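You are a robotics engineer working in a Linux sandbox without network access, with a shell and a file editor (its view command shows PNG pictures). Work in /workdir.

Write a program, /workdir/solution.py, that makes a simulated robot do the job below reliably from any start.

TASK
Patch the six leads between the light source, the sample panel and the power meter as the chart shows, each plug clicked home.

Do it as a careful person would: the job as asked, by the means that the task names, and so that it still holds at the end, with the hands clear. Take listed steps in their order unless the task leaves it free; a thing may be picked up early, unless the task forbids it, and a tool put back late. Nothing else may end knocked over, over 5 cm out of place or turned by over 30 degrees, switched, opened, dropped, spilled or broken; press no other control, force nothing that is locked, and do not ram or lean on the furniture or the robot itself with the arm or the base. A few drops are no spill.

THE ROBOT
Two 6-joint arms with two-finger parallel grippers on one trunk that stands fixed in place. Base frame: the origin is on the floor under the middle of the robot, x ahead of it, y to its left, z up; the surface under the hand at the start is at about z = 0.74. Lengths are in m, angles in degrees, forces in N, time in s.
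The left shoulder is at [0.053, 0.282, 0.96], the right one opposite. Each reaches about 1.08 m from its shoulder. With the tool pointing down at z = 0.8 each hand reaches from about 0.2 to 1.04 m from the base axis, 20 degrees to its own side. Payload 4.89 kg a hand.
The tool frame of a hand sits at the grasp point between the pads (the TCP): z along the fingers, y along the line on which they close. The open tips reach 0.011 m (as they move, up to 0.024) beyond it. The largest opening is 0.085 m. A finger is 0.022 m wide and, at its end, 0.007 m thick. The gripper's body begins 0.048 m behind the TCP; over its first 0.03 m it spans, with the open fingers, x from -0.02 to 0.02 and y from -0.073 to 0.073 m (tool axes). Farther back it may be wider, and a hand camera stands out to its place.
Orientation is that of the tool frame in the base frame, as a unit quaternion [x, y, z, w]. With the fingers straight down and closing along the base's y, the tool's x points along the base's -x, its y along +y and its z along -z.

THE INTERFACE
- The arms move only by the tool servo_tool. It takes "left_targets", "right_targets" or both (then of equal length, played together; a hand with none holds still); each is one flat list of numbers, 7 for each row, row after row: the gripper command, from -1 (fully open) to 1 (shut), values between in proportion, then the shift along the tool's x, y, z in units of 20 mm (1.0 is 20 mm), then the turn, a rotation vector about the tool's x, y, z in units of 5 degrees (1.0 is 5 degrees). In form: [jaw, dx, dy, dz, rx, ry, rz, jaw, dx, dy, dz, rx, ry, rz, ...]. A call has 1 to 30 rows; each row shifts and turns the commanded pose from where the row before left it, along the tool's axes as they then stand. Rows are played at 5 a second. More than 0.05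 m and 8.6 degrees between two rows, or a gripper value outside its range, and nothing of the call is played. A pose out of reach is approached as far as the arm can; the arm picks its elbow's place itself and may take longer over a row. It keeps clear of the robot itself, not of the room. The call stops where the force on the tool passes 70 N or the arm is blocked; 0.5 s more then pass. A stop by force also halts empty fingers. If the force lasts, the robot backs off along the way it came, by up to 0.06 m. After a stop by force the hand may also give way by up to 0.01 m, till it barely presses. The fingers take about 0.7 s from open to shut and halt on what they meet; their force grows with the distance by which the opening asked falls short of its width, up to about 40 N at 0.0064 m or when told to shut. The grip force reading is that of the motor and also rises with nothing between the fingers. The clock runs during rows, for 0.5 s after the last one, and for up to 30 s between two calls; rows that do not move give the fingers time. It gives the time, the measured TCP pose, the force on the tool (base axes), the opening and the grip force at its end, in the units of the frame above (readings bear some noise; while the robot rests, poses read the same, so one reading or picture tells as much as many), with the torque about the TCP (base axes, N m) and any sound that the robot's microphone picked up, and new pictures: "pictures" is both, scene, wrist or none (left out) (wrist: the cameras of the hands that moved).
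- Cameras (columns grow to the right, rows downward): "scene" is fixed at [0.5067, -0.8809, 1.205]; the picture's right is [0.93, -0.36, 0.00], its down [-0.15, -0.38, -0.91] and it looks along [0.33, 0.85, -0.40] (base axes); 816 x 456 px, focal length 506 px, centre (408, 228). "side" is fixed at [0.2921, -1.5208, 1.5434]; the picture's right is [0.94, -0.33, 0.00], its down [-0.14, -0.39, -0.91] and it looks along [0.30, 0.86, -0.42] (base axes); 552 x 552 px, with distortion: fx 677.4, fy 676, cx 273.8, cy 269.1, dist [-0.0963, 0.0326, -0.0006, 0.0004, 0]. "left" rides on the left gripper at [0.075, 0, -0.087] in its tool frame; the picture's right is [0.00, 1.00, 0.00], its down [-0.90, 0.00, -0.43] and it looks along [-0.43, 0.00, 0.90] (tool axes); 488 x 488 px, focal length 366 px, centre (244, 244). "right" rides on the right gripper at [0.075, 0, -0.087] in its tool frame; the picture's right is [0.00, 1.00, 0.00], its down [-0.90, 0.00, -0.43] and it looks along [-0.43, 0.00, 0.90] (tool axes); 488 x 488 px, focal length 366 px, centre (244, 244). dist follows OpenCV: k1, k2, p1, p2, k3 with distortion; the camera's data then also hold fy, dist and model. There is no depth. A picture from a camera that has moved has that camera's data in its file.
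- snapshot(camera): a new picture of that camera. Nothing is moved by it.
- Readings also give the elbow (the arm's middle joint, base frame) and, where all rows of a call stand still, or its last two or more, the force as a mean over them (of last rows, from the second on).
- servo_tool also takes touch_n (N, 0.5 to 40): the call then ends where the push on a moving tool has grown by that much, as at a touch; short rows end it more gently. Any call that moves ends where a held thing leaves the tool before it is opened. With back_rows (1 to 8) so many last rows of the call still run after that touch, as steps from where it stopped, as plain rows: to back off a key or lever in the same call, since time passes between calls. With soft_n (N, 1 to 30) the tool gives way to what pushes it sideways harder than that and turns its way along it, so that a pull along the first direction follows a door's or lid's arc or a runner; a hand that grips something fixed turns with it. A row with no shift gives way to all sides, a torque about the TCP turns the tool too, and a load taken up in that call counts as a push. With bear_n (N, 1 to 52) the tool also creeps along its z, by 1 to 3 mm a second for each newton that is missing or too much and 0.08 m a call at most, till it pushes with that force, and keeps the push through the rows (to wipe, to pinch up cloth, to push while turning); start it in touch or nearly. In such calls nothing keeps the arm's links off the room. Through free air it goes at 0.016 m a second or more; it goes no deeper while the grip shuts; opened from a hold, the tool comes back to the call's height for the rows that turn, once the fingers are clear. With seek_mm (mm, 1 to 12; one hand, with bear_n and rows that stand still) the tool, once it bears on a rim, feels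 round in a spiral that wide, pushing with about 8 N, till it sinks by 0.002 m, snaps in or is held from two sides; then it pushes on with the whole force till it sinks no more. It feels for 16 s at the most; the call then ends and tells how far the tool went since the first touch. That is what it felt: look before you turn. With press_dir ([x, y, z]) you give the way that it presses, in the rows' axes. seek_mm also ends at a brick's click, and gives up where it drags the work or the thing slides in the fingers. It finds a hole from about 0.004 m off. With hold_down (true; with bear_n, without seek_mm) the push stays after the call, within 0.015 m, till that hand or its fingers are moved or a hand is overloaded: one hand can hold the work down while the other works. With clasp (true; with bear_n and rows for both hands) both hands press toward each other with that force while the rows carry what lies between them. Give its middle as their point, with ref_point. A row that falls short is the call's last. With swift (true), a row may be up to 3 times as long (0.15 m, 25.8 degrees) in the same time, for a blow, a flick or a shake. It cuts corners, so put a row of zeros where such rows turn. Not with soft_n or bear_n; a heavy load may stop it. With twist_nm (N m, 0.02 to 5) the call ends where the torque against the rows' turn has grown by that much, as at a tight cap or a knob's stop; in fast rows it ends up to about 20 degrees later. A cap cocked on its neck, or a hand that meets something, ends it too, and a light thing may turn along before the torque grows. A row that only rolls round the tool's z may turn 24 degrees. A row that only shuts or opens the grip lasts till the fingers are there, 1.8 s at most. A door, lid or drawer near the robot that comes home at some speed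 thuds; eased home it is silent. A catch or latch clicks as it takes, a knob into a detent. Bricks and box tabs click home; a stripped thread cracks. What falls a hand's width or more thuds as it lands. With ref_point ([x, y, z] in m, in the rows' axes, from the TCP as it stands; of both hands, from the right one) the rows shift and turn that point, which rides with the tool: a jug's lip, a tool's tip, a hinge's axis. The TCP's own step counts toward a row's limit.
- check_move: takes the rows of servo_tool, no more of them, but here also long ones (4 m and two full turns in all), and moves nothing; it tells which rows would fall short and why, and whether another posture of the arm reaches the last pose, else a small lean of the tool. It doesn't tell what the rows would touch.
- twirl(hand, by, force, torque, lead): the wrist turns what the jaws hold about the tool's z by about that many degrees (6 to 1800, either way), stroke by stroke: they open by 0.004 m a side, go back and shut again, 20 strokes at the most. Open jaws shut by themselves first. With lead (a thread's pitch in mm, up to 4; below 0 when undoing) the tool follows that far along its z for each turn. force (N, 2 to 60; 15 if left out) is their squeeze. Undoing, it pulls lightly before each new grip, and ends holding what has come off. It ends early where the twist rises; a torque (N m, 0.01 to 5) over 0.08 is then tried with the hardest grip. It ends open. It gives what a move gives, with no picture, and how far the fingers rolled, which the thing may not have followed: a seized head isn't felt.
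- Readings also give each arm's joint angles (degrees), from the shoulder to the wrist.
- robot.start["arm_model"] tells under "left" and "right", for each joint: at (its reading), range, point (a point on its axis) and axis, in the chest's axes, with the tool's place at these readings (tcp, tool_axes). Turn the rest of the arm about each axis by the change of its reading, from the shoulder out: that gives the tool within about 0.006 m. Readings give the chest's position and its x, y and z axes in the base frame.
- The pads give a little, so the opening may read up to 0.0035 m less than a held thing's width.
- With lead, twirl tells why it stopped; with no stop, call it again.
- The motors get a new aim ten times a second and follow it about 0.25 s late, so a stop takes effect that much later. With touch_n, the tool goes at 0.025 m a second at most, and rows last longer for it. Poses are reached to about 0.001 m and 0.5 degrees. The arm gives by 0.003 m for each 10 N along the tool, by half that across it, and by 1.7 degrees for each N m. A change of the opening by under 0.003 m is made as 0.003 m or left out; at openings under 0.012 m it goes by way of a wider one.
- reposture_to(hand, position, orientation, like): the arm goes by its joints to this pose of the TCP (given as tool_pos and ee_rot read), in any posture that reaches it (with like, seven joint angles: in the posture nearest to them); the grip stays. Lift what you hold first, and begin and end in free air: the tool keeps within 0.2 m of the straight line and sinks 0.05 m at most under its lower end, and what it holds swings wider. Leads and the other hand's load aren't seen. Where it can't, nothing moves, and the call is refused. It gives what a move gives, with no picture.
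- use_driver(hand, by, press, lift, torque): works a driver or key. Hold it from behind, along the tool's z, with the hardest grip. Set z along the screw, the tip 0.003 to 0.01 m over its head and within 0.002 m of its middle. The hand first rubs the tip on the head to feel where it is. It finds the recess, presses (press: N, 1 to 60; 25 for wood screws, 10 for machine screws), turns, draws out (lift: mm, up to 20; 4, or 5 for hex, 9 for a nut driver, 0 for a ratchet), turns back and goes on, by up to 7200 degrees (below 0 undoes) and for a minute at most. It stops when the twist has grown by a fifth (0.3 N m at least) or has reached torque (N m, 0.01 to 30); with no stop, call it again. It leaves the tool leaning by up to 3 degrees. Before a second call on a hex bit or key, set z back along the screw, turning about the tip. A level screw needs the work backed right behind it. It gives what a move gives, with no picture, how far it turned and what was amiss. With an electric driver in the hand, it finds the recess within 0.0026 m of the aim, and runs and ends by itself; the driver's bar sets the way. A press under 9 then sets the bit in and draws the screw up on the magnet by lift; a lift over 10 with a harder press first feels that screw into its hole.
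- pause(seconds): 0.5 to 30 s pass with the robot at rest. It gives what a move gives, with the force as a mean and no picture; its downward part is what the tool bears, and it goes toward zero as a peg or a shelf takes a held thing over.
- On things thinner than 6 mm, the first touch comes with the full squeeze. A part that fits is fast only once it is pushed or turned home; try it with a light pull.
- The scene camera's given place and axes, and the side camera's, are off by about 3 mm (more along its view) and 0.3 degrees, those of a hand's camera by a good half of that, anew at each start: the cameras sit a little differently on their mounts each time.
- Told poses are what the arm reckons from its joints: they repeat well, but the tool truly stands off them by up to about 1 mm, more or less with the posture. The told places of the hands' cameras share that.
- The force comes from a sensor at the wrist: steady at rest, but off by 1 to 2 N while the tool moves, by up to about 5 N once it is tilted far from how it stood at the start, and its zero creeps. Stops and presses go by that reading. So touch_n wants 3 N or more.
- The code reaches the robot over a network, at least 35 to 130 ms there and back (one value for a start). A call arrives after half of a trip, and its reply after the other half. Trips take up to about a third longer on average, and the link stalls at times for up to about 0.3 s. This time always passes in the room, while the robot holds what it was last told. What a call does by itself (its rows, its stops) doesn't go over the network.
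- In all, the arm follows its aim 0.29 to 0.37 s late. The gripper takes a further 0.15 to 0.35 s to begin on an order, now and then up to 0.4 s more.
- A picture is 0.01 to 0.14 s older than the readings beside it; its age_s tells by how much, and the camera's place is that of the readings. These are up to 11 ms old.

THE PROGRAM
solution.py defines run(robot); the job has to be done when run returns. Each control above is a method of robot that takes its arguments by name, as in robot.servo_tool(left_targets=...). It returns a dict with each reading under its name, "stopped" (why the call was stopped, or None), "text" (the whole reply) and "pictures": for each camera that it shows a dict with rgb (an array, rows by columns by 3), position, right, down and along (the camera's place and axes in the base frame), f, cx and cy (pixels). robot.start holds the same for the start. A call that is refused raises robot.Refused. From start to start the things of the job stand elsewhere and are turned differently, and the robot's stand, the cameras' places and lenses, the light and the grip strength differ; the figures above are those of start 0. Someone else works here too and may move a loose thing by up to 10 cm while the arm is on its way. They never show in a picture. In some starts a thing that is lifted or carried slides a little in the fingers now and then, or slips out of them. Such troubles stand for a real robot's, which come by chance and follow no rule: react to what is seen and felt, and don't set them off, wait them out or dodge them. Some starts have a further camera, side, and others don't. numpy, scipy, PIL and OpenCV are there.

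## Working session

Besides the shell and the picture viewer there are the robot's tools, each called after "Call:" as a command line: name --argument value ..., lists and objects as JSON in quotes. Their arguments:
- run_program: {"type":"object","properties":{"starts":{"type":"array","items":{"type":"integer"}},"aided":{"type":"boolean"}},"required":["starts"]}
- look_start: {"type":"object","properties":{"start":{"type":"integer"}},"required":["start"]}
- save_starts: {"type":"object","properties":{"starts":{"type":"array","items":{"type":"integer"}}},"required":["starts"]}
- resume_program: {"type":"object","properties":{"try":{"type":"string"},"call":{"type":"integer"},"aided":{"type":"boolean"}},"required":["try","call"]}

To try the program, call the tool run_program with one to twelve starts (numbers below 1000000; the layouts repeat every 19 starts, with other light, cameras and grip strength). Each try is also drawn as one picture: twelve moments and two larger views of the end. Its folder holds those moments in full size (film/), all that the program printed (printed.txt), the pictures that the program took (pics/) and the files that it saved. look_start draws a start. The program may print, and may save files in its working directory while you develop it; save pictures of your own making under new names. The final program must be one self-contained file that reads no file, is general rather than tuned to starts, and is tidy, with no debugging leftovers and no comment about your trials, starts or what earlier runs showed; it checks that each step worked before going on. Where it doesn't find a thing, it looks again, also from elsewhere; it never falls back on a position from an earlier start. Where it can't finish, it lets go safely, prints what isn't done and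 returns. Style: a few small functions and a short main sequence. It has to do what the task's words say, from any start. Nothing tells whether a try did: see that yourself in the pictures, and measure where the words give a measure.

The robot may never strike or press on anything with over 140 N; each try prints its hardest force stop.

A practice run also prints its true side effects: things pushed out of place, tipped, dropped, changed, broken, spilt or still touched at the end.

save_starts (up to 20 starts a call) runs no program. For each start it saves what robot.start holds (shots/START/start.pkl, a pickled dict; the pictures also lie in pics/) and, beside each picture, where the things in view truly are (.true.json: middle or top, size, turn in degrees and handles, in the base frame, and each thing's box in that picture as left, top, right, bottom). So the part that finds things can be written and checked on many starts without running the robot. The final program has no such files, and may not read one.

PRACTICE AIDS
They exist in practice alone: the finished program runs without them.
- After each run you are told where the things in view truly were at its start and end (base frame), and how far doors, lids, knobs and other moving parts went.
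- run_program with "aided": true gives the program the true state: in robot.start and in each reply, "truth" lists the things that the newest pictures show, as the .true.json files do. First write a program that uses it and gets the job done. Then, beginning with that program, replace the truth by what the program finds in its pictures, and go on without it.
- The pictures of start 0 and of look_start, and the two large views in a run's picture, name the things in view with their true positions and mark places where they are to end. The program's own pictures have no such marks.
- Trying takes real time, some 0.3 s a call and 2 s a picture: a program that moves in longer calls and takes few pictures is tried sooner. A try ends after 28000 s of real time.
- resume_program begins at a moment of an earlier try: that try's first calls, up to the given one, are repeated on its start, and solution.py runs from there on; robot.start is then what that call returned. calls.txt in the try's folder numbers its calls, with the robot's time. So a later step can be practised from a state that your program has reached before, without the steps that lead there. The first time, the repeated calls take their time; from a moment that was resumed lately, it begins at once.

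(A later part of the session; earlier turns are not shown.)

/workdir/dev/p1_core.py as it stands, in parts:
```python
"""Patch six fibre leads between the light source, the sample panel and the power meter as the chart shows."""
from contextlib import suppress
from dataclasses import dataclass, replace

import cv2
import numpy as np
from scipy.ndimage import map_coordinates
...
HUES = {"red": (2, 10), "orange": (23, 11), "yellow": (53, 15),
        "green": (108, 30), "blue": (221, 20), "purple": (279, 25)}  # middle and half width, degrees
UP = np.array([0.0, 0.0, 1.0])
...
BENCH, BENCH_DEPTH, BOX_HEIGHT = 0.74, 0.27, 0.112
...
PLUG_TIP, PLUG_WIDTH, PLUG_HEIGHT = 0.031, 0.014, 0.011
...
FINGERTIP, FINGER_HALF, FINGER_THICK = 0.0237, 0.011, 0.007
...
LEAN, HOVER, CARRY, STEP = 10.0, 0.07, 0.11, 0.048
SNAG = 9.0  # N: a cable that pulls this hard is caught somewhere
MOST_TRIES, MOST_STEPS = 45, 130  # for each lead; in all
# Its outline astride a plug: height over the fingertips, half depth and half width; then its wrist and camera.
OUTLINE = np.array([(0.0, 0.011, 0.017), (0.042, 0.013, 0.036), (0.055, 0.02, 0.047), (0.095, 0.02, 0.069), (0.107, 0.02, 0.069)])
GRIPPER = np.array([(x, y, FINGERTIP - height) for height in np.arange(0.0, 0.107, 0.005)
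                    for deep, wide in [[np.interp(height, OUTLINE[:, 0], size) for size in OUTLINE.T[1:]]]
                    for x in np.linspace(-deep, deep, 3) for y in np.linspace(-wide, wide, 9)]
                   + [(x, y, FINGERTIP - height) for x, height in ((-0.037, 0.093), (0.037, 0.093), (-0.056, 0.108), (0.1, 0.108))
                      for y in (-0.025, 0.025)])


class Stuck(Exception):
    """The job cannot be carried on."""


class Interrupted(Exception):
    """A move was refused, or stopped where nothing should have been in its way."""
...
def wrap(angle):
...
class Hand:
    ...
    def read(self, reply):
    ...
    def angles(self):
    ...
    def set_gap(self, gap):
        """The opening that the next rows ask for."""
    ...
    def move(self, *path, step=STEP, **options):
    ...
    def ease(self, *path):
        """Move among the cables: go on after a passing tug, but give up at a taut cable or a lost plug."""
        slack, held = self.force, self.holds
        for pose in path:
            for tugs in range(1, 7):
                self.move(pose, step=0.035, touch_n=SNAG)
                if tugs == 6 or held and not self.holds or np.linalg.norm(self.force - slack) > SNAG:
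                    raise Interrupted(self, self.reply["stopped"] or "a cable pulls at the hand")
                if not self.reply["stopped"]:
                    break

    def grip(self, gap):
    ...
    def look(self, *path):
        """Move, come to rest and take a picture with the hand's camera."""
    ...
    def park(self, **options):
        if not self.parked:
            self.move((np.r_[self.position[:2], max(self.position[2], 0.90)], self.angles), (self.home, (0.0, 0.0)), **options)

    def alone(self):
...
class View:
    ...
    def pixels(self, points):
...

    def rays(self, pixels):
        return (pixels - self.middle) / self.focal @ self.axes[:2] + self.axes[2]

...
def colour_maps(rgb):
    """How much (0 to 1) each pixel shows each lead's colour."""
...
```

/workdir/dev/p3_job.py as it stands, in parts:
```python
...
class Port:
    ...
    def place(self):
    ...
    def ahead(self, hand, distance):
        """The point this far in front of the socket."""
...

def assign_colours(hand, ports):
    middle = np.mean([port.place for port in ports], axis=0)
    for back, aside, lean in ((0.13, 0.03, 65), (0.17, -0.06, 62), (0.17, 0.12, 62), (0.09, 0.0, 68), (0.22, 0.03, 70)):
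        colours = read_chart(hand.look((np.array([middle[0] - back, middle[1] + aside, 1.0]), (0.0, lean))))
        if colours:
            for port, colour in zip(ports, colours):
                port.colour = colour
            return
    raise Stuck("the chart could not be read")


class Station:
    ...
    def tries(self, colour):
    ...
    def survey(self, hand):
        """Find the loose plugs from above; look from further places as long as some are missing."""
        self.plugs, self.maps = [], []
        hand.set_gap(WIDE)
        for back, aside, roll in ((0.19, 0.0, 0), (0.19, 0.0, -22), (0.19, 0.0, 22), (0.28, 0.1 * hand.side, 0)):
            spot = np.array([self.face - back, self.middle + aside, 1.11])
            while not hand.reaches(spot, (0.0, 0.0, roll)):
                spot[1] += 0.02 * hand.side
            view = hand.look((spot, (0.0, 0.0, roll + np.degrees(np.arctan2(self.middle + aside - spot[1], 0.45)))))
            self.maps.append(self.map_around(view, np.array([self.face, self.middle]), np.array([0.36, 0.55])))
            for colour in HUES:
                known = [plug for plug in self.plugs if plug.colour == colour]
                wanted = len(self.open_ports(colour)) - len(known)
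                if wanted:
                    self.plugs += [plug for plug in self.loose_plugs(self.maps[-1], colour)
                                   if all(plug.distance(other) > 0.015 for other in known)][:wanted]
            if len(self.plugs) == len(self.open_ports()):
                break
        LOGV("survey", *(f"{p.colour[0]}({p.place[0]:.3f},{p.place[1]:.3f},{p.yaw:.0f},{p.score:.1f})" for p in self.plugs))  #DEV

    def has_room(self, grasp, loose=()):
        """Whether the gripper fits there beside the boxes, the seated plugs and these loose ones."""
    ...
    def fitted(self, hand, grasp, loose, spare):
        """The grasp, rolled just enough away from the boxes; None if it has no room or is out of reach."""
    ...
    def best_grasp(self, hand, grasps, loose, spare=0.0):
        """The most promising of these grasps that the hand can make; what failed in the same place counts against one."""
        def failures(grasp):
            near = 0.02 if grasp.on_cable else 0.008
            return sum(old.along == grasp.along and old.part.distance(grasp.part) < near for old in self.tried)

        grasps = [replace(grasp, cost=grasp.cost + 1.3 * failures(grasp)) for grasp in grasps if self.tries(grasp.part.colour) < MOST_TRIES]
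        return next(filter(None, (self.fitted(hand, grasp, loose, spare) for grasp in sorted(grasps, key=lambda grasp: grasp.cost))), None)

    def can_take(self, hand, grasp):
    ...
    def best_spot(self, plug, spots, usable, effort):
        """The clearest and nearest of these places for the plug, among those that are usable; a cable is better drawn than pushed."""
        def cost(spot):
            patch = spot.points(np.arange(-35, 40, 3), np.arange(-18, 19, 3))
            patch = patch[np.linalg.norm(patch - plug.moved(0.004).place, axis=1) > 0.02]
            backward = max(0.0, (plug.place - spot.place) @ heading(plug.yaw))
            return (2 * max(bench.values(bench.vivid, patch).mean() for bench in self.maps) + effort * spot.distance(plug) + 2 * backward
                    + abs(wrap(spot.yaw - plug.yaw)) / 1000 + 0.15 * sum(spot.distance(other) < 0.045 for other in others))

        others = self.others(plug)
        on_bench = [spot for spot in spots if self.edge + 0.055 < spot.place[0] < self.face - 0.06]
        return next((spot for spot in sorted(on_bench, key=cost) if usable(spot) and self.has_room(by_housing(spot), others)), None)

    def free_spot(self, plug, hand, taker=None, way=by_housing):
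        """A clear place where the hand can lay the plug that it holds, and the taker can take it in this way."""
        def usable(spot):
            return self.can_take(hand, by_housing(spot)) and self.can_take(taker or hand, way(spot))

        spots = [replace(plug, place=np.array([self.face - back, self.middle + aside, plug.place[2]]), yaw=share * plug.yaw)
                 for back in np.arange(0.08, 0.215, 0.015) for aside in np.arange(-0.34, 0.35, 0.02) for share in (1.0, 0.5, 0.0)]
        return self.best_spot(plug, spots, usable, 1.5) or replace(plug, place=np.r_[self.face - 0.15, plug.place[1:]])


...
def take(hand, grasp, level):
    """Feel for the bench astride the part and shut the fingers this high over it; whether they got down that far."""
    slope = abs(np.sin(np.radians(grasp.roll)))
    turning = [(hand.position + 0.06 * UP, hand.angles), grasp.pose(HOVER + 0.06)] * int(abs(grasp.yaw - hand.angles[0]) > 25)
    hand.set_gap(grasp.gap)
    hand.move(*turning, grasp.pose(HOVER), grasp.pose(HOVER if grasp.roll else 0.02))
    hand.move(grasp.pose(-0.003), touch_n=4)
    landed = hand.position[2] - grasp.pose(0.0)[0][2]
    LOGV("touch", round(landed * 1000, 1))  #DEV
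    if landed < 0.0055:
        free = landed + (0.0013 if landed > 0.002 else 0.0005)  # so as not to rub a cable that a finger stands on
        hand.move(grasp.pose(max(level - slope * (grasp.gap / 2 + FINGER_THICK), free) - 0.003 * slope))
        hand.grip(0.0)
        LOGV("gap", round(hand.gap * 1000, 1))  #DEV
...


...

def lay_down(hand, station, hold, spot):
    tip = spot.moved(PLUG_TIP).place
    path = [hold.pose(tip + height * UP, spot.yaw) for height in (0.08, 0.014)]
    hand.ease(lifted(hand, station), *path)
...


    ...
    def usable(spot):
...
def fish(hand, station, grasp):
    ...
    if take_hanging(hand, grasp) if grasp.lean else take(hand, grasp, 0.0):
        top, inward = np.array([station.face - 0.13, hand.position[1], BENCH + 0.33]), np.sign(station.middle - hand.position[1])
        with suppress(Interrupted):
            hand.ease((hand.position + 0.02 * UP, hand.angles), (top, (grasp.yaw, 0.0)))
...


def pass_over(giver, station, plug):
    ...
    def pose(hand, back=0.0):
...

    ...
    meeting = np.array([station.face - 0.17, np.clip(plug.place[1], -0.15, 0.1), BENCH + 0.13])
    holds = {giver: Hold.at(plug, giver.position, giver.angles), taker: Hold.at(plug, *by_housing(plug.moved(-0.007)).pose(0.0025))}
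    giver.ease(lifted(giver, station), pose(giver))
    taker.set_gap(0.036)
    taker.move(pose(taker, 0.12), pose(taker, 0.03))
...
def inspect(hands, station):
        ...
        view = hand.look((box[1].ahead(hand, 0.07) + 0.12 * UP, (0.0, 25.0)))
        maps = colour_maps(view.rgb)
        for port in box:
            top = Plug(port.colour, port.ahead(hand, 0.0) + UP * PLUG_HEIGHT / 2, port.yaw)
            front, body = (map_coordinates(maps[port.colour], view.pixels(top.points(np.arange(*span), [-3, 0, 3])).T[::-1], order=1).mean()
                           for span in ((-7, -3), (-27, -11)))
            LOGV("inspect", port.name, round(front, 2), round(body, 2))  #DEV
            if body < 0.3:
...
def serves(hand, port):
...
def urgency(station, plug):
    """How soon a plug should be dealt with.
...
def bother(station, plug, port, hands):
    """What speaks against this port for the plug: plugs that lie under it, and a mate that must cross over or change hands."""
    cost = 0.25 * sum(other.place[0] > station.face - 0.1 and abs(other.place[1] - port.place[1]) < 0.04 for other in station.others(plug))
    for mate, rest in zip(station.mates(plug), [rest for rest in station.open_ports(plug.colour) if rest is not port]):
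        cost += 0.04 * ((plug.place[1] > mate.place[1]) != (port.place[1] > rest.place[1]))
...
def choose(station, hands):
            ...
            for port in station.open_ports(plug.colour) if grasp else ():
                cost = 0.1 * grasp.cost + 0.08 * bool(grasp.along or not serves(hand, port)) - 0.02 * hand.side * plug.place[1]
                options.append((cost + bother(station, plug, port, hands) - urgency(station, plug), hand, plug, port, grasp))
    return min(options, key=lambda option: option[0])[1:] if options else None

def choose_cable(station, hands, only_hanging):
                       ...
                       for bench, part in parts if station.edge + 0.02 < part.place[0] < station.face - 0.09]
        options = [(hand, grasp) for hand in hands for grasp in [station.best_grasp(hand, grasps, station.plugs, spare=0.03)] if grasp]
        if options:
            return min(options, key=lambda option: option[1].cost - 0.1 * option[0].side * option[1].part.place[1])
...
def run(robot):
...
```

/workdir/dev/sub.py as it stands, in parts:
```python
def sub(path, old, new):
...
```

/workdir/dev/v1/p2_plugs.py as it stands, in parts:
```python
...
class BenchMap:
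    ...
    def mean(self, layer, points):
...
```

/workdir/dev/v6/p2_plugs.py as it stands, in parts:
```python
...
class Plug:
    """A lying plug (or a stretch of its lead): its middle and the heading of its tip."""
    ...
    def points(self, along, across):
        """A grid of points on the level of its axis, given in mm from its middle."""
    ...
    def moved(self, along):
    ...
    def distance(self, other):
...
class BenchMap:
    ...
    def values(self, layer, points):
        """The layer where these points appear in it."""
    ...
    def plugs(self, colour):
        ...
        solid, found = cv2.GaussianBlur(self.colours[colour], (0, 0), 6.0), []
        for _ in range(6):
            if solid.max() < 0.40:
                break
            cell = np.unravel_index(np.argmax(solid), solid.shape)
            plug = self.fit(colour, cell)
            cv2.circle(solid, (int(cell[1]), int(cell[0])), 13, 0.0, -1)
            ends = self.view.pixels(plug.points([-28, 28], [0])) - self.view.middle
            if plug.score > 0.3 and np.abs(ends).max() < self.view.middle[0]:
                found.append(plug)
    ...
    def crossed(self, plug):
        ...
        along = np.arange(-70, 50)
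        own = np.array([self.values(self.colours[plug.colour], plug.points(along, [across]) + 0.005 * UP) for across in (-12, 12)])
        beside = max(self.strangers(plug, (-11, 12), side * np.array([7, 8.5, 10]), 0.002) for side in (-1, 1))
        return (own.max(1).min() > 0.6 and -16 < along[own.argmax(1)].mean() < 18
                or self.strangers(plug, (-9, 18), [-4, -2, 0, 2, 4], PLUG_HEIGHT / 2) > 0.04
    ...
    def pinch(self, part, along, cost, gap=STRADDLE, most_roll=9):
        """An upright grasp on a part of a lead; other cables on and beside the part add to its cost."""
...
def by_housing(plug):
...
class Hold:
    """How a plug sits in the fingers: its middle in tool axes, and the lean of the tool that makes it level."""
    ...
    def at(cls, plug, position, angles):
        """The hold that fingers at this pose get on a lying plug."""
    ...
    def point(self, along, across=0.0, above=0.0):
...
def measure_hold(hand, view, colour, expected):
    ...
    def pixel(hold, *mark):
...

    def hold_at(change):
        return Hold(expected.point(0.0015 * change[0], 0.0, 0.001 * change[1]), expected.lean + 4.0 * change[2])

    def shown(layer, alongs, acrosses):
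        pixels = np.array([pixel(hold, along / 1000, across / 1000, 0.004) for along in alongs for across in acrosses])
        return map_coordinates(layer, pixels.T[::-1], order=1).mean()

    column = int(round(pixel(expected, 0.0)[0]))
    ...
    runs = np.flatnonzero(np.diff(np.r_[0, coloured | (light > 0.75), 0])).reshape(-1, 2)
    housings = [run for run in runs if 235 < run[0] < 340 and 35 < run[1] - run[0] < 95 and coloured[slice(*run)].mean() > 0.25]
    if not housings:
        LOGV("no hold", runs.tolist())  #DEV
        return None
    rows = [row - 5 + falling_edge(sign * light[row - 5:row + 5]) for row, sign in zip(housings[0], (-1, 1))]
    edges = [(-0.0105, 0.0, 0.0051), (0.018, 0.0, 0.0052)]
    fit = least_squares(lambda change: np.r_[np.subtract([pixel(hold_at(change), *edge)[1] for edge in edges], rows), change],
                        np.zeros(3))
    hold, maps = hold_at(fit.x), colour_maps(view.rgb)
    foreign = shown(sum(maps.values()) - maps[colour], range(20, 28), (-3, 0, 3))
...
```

View /workdir/dev/a.png

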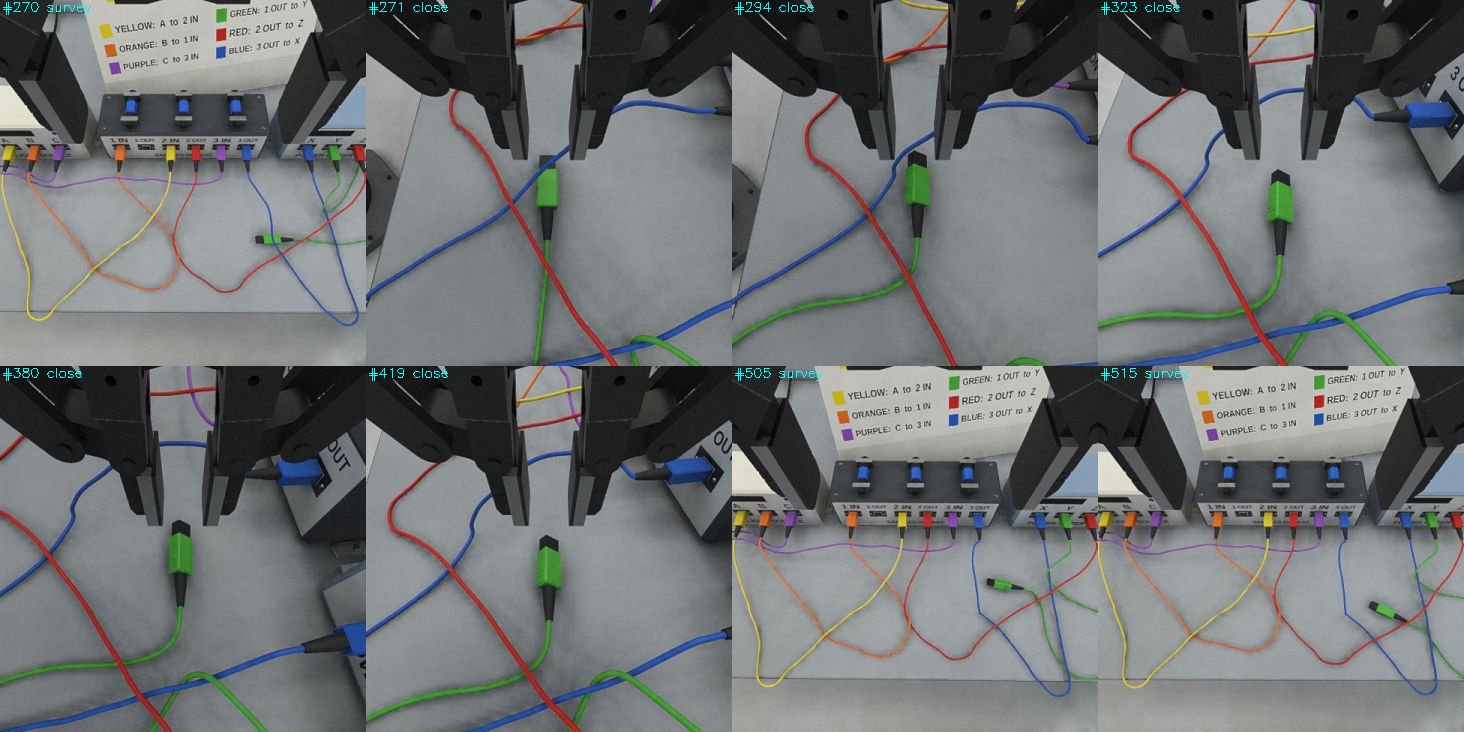

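```bash
cd /workdir; for r in runs/01[5-7]_* runs/02[23]_*; do python3 dev/jx.py -a $(basename $r) 2>/dev/null | grep -A1 -E "\) (land[0-9.]+ )?g1(5\.|6\.|7\.|8\.|4\.9)" | sed "s/^/$(basename $r) /" | cut -c1-150; done | grep -v start76 | head -60
```

```text
017_start47   #190 red Z r (0.69,-0.08,-125) g15.2 relay
017_start47   #203 red Z l (0.69,-0.10,-143) draw relay
017_start47 --
017_start47   #334 red Z r (0.68,-0.12,-97) g15.2 draw relay
017_start47   #349 red Z r cable76 g0.0
017_start51   #80 orange 1IN r (0.83,-0.37,65) g17.9
017_start51   #89 orange B l (0.85,-0.19,62) nose/-24 g0.0
```

```bash
cd /workdir; mkdir -p dev/v7; cp dev/p1_core.py dev/p2_plugs.py dev/p3_job.py dev/v7/
cat > dev/final.sh <<'E'
cd /workdir && cat dev/p1_core.py dev/p2_plugs.py dev/p3_job.py | grep -v '#DEV$' > solution.py && python3 -c "compile(open('solution.py').read(),'s','exec')"
E
sh dev/final.sh; wc solution.py; grep -n "LOG\|DEV" solution.py; python3 -m pyflakes solution.py 2>&1 | head; awk 'length>125 {print NR": "length}' solution.py | tr '\n' ' '; python3 - <<'E'
import ast
t=ast.parse(open('/workdir/solution.py').read())
fs=[n for n in ast.walk(t) if isinstance(n,ast.FunctionDef)]
print(len(fs), sorted(((n.end_lineno-n.lineno+1,n.name) for n in fs),reverse=True)[:14])
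print([n.name for n in fs if not ast.get_docstring(n) and n.end_lineno-n.lineno>5])
names={n.id for n in ast.walk(t) if isinstance(n,ast.Name) and isinstance(n.ctx,ast.Load)}|{n.attr for n in ast.walk(t) if isinstance(n,ast.Attribute)}
print('unused', [n.name for n in fs if n.name not in names], {n.id for n in ast.walk(t) if isinstance(n,ast.Name) and isinstance(n.ctx,ast.Store)}-names)
E
```

```text
 1088  6621 55163 solution.py
python3.13: No module named pyflakes
29: 130 33: 130 170: 127 409: 131 532: 128 537: 126 688: 140 689: 139 697: 134 702: 137 707: 132 715: 130 733: 126 835: 129 854: 132 935: 140 966: 127 967: 139 982: 127 997: 135 118 [(27, 'measure_hold'), (24, 'pass_over'), (23, 'read_chart'), (20, 'insert'), (19, 'push_in'), (18, 'survey'), (18, 'find_plates'), (17, 'slide'), (17, 'group_sockets'), (17, 'calibrate'), (16, 'work_on'), (16, 'inspect'), (15, 'run'), (15, 'patch_all')]
['assign_colours', 'lay_down', 'run', '__init__', '__init__']
unused [] {'_'}
```

```bash
cd /workdir/dev; python3 - <<'E'
from sub import sub
sub('p1_core.py','''"""Patch six fibre leads between the light source, the sample panel and the power meter as the chart shows."""
''','''"""Patch six fibre leads between the light source, the sample panel and the power meter as the chart shows.

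The hand cameras find the sockets and read the chart. Then, step by step, the bench is looked over and one plug is
freed, handed on or plugged in, until every port has clicked. At the end all seated plugs are checked by sight.
"""
''')
sub('p1_core.py','''OUTLINE = np.array([(0.0, 0.011, 0.017), (0.042, 0.013, 0.036), (0.055, 0.02, 0.047), (0.095, 0.02, 0.069), (0.107, 0.02, 0.069)])
''','''OUTLINE = np.array([(0.0, 0.011, 0.017), (0.042, 0.013, 0.036), (0.055, 0.02, 0.047),
                    (0.095, 0.02, 0.069), (0.107, 0.02, 0.069)])
''')
sub('p1_core.py','''                   + [(x, y, FINGERTIP - height) for x, height in ((-0.037, 0.093), (0.037, 0.093), (-0.056, 0.108), (0.1, 0.108))
                      for y in (-0.025, 0.025)])
''','''                   + [(x, y, FINGERTIP - height)
                      for x, height in ((-0.037, 0.093), (0.037, 0.093), (-0.056, 0.108), (0.1, 0.108))
                      for y in (-0.025, 0.025)])
''')
sub('p1_core.py','''SNAG = 9.0  # N: a cable that pulls this hard is caught somewhere
MOST_TRIES, MOST_STEPS = 45, 130  # for each lead; in all
''','')
sub('p1_core.py','''

class Stuck(Exception):''','''
SNAG = 9.0  # N: a cable that pulls this hard is caught somewhere
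MOST_TRIES, MOST_STEPS = 45, 130  # for each lead; in all


class Stuck(Exception):''')
sub('p1_core.py','''            self.move((np.r_[self.position[:2], max(self.position[2], 0.90)], self.angles), (self.home, (0.0, 0.0)), **options)
''','''            raised = np.r_[self.position[:2], max(self.position[2], 0.90)]
            self.move((raised, self.angles), (self.home, (0.0, 0.0)), **options)
''')
sub('p2_plugs.py','''        own = np.array([self.values(self.colours[plug.colour], plug.points(along, [across]) + 0.005 * UP) for across in (-12, 12)])
''','''        own = np.array([self.values(self.colours[plug.colour], plug.points(along, [across]) + 0.005 * UP)
                        for across in (-12, 12)])
''')
sub('p2_plugs.py','''    housings = [run for run in runs if 235 < run[0] < 340 and 35 < run[1] - run[0] < 95 and coloured[slice(*run)].mean() > 0.25]
''','''    housings = [run for run in runs
                if 235 < run[0] < 340 and 35 < run[1] - run[0] < 95 and coloured[slice(*run)].mean() > 0.25]
''')
sub('p2_plugs.py','''    edges = [(-0.0105, 0.0, 0.0051), (0.018, 0.0, 0.0052)]
    fit = least_squares(lambda change: np.r_[np.subtract([pixel(hold_at(change), *edge)[1] for edge in edges], rows), change],
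                        np.zeros(3))
''','''    fit = least_squares(lambda change: np.r_[housing_rows(hold_at(change)) - rows, change], np.zeros(3))
''')
sub('p2_plugs.py','''    def hold_at(change):
''','''    def housing_rows(hold):
        return np.array([pixel(hold, -0.0105, 0.0, 0.0051)[1], pixel(hold, 0.018, 0.0, 0.0052)[1]])

    def hold_at(change):
''')
sub('p3_job.py','''def assign_colours(hand, ports):
''','''def assign_colours(hand, ports):
    """Read the chart, from other places too if need be, and give each port its lead's colour."""
''')
sub('p3_job.py','''        grasps = [replace(grasp, cost=grasp.cost + 1.3 * failures(grasp)) for grasp in grasps if self.tries(grasp.part.colour) < MOST_TRIES]
        return next(filter(None, (self.fitted(hand, grasp, loose, spare) for grasp in sorted(grasps, key=lambda grasp: grasp.cost))), None)
''','''        grasps = sorted((replace(grasp, cost=grasp.cost + 1.3 * failures(grasp)) for grasp in grasps
                         if self.tries(grasp.part.colour) < MOST_TRIES), key=lambda grasp: grasp.cost)
        return next(filter(None, (self.fitted(hand, grasp, loose, spare) for grasp in grasps)), None)
''')
sub('p3_job.py','''        """The clearest and nearest of these places for the plug, among those that are usable; a cable is better drawn than pushed."""
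''','''        """The clearest and nearest usable one of these places for the plug; a cable is better drawn than pushed."""
''')
sub('p3_job.py','''            return (2 * max(bench.values(bench.vivid, patch).mean() for bench in self.maps) + effort * spot.distance(plug) + 2 * backward
                    + abs(wrap(spot.yaw - plug.yaw)) / 1000 + 0.15 * sum(spot.distance(other) < 0.045 for other in others))

        others = self.others(plug)
        on_bench = [spot for spot in spots if self.edge + 0.055 < spot.place[0] < self.face - 0.06]
        return next((spot for spot in sorted(on_bench, key=cost) if usable(spot) and self.has_room(by_housing(spot), others)), None)
''','''            covered = max(bench.values(bench.vivid, patch).mean() for bench in self.maps)
            return (2 * covered + effort * spot.distance(plug) + 2 * backward + abs(wrap(spot.yaw - plug.yaw)) / 1000
                    + 0.15 * sum(spot.distance(other) < 0.045 for other in others))

        others = self.others(plug)
        spots = sorted((spot for spot in spots if self.edge + 0.055 < spot.place[0] < self.face - 0.06), key=cost)
        return next((spot for spot in spots if usable(spot) and self.has_room(by_housing(spot), others)), None)
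''')
sub('p3_job.py','''        spots = [replace(plug, place=np.array([self.face - back, self.middle + aside, plug.place[2]]), yaw=share * plug.yaw)
                 for back in np.arange(0.08, 0.215, 0.015) for aside in np.arange(-0.34, 0.35, 0.02) for share in (1.0, 0.5, 0.0)]
''','''        spots = [Plug(plug.colour, np.array([self.face - back, self.middle + aside, plug.place[2]]), share * plug.yaw)
                 for back in np.arange(0.08, 0.215, 0.015) for aside in np.arange(-0.34, 0.35, 0.02)
                 for share in (1.0, 0.5, 0.0)]
''')
sub('p3_job.py','''    turning = [(hand.position + 0.06 * UP, hand.angles), grasp.pose(HOVER + 0.06)] * int(abs(grasp.yaw - hand.angles[0]) > 25)
    hand.set_gap(grasp.gap)
    hand.move(*turning, grasp.pose(HOVER), grasp.pose(HOVER if grasp.roll else 0.02))
''','''    path = [grasp.pose(HOVER), grasp.pose(HOVER if grasp.roll else 0.02)]
    if abs(grasp.yaw - hand.angles[0]) > 25:
        path = [(hand.position + 0.06 * UP, hand.angles), grasp.pose(HOVER + 0.06), *path]
    hand.set_gap(grasp.gap)
    hand.move(*path)
''')
sub('p3_job.py','''def lay_down(hand, station, hold, spot):
''','''def lay_down(hand, station, hold, spot):
    """Carry the held plug to a spot on the bench, lower it till it touches and let go."""
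''')
sub('p3_job.py','''        top, inward = np.array([station.face - 0.13, hand.position[1], BENCH + 0.33]), np.sign(station.middle - hand.position[1])
''','''        top = np.array([station.face - 0.13, hand.position[1], BENCH + 0.33])
        inward = np.sign(station.middle - top[1])
''')
sub('p3_job.py','''    holds = {giver: Hold.at(plug, giver.position, giver.angles), taker: Hold.at(plug, *by_housing(plug.moved(-0.007)).pose(0.0025))}
''','''    holds = {giver: Hold.at(plug, giver.position, giver.angles),
             taker: Hold.at(plug, *by_housing(plug.moved(-0.007)).pose(0.0025))}
''')
sub('p3_job.py','''        maps = colour_maps(view.rgb)
        for port in box:
            top = Plug(port.colour, port.ahead(hand, 0.0) + UP * PLUG_HEIGHT / 2, port.yaw)
            front, body = (map_coordinates(maps[port.colour], view.pixels(top.points(np.arange(*span), [-3, 0, 3])).T[::-1], order=1).mean()
                           for span in ((-7, -3), (-27, -11)))
''','''        maps = colour_maps(view.rgb)
        for port in box:
            top = Plug(port.colour, port.ahead(hand, 0.0) + UP * PLUG_HEIGHT / 2, port.yaw)
            front, body = (view.share(maps[port.colour], top.points(np.arange(*span), [-3, 0, 3]))
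                           for span in ((-7, -3), (-27, -11)))
''')
sub('p1_core.py','''    def rays(self, pixels):
''','''    def share(self, layer, points):
        """The mean of a layer of the picture where these points appear."""
        return map_coordinates(layer, self.pixels(points).T[::-1], order=1).mean()

    def rays(self, pixels):
''')
sub('p2_plugs.py','''        pixels = np.array([pixel(hold, along / 1000, across / 1000, 0.004) for along in alongs for across in acrosses])
        return map_coordinates(layer, pixels.T[::-1], order=1).mean()
''','''        marks = np.array([hold.point(along / 1000, across / 1000, 0.004) for along in alongs for across in acrosses])
        return view.share(layer, hand.position + marks @ hand.axes.T)
''')
sub('p3_job.py','''    """What speaks against this port for the plug: plugs that lie under it, and a mate that must cross over or change hands."""
    cost = 0.25 * sum(other.place[0] > station.face - 0.1 and abs(other.place[1] - port.place[1]) < 0.04 for other in station.others(plug))
''','''    """What speaks against this port for the plug: plugs under it, and a mate that must cross over or change hands."""
    cost = 0.25 * sum(other.place[0] > station.face - 0.1 and abs(other.place[1] - port.place[1]) < 0.04
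                      for other in station.others(plug))
''')
sub('p3_job.py','''                cost = 0.1 * grasp.cost + 0.08 * bool(grasp.along or not serves(hand, port)) - 0.02 * hand.side * plug.place[1]
                options.append((cost + bother(station, plug, port, hands) - urgency(station, plug), hand, plug, port, grasp))
''','''                indirect = bool(grasp.along or not serves(hand, port))
                cost = 0.1 * grasp.cost + 0.08 * indirect - 0.02 * hand.side * plug.place[1]
                cost += bother(station, plug, port, hands) - urgency(station, plug)
                options.append((cost, hand, plug, port, grasp))
''')
sub('p3_job.py','''        options = [(hand, grasp) for hand in hands for grasp in [station.best_grasp(hand, grasps, station.plugs, spare=0.03)] if grasp]
''','''        options = [(hand, grasp) for hand in hands if (grasp := station.best_grasp(hand, grasps, station.plugs, 0.03))]
''')
E
cd ..; sh dev/final.sh; awk 'length>122 {print NR": "$0}' solution.py
```

```text
462:                 self.pinch(plug.moved(-0.024), -0.024, 0.5, 0.014, 27), self.pinch(plug.moved(0.031), 0.031, 0.6, 0.017, 18),
606:             views = [hand.look((np.array([forward, hand.side * y - 0.08, 0.93]), (0.0, 35.0))) for y in (0.34, 0.19, 0.04)]
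866:     """Pass a plug that lies on its side to the other hand, the two at right angles; the new hold, which is flat, or None."""
1017:         ends = [end.place for end in station.plugs + [port for port in station.ports if port.filled] if end.colour == colour]
```

```bash
cd /workdir/dev; python3 - <<'E'
from sub import sub
sub('p1_core.py','''            for tugs in range(1, 7):
                self.move(pose, step=0.035, touch_n=SNAG)
                if tugs == 6 or held and not self.holds or np.linalg.norm(self.force - slack) > SNAG:
                    raise Interrupted(self, self.reply["stopped"] or "a cable pulls at the hand")
                if not self.reply["stopped"]:
                    break
''','''            for _ in range(6):
                self.move(pose, step=0.035, touch_n=SNAG)
                amiss = held and not self.holds or np.linalg.norm(self.force - slack) > SNAG
                if amiss or not self.reply["stopped"]:
                    break
            if amiss or self.reply["stopped"]:
                raise Interrupted(self, self.reply["stopped"] or "the cable is taut or the plug is lost")
''')
sub('p2_plugs.py','''                self.pinch(plug.moved(-0.024), -0.024, 0.5, 0.014, 27), self.pinch(plug.moved(0.031), 0.031, 0.6, 0.017, 18),
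''','''                self.pinch(plug.moved(-0.024), -0.024, 0.5, 0.014, 27),
                self.pinch(plug.moved(0.031), 0.031, 0.6, 0.017, 18),
''')
sub('p3_job.py','''            views = [hand.look((np.array([forward, hand.side * y - 0.08, 0.93]), (0.0, 35.0))) for y in (0.34, 0.19, 0.04)]
''','''            views = [hand.look((np.array([forward, hand.side * aside - 0.08, 0.93]), (0.0, 35.0)))
                     for aside in (0.34, 0.19, 0.04)]
''')
sub('p3_job.py','''    """Pass a plug that lies on its side to the other hand, the two at right angles; the new hold, which is flat, or None."""
''','''    """Pass a plug that lies on its side to the other hand, the two at right angles; the new, flat hold or None."""
''')
sub('p3_job.py','''    for colour in HUES:
        ends = [end.place for end in station.plugs + [port for port in station.ports if port.filled] if end.colour == colour]
''','''    known = station.plugs + [port for port in station.ports if port.filled]
    for colour in HUES:
        ends = [end.place for end in known if end.colour == colour]
''')
E
cd ..; sh dev/final.sh; wc solution.py; mkdir -p dev/v8; cp dev/p1_core.py dev/p2_plugs.py dev/p3_job.py solution.py dev/v8/
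```

```text
 1119  6734 56083 solution.py
```

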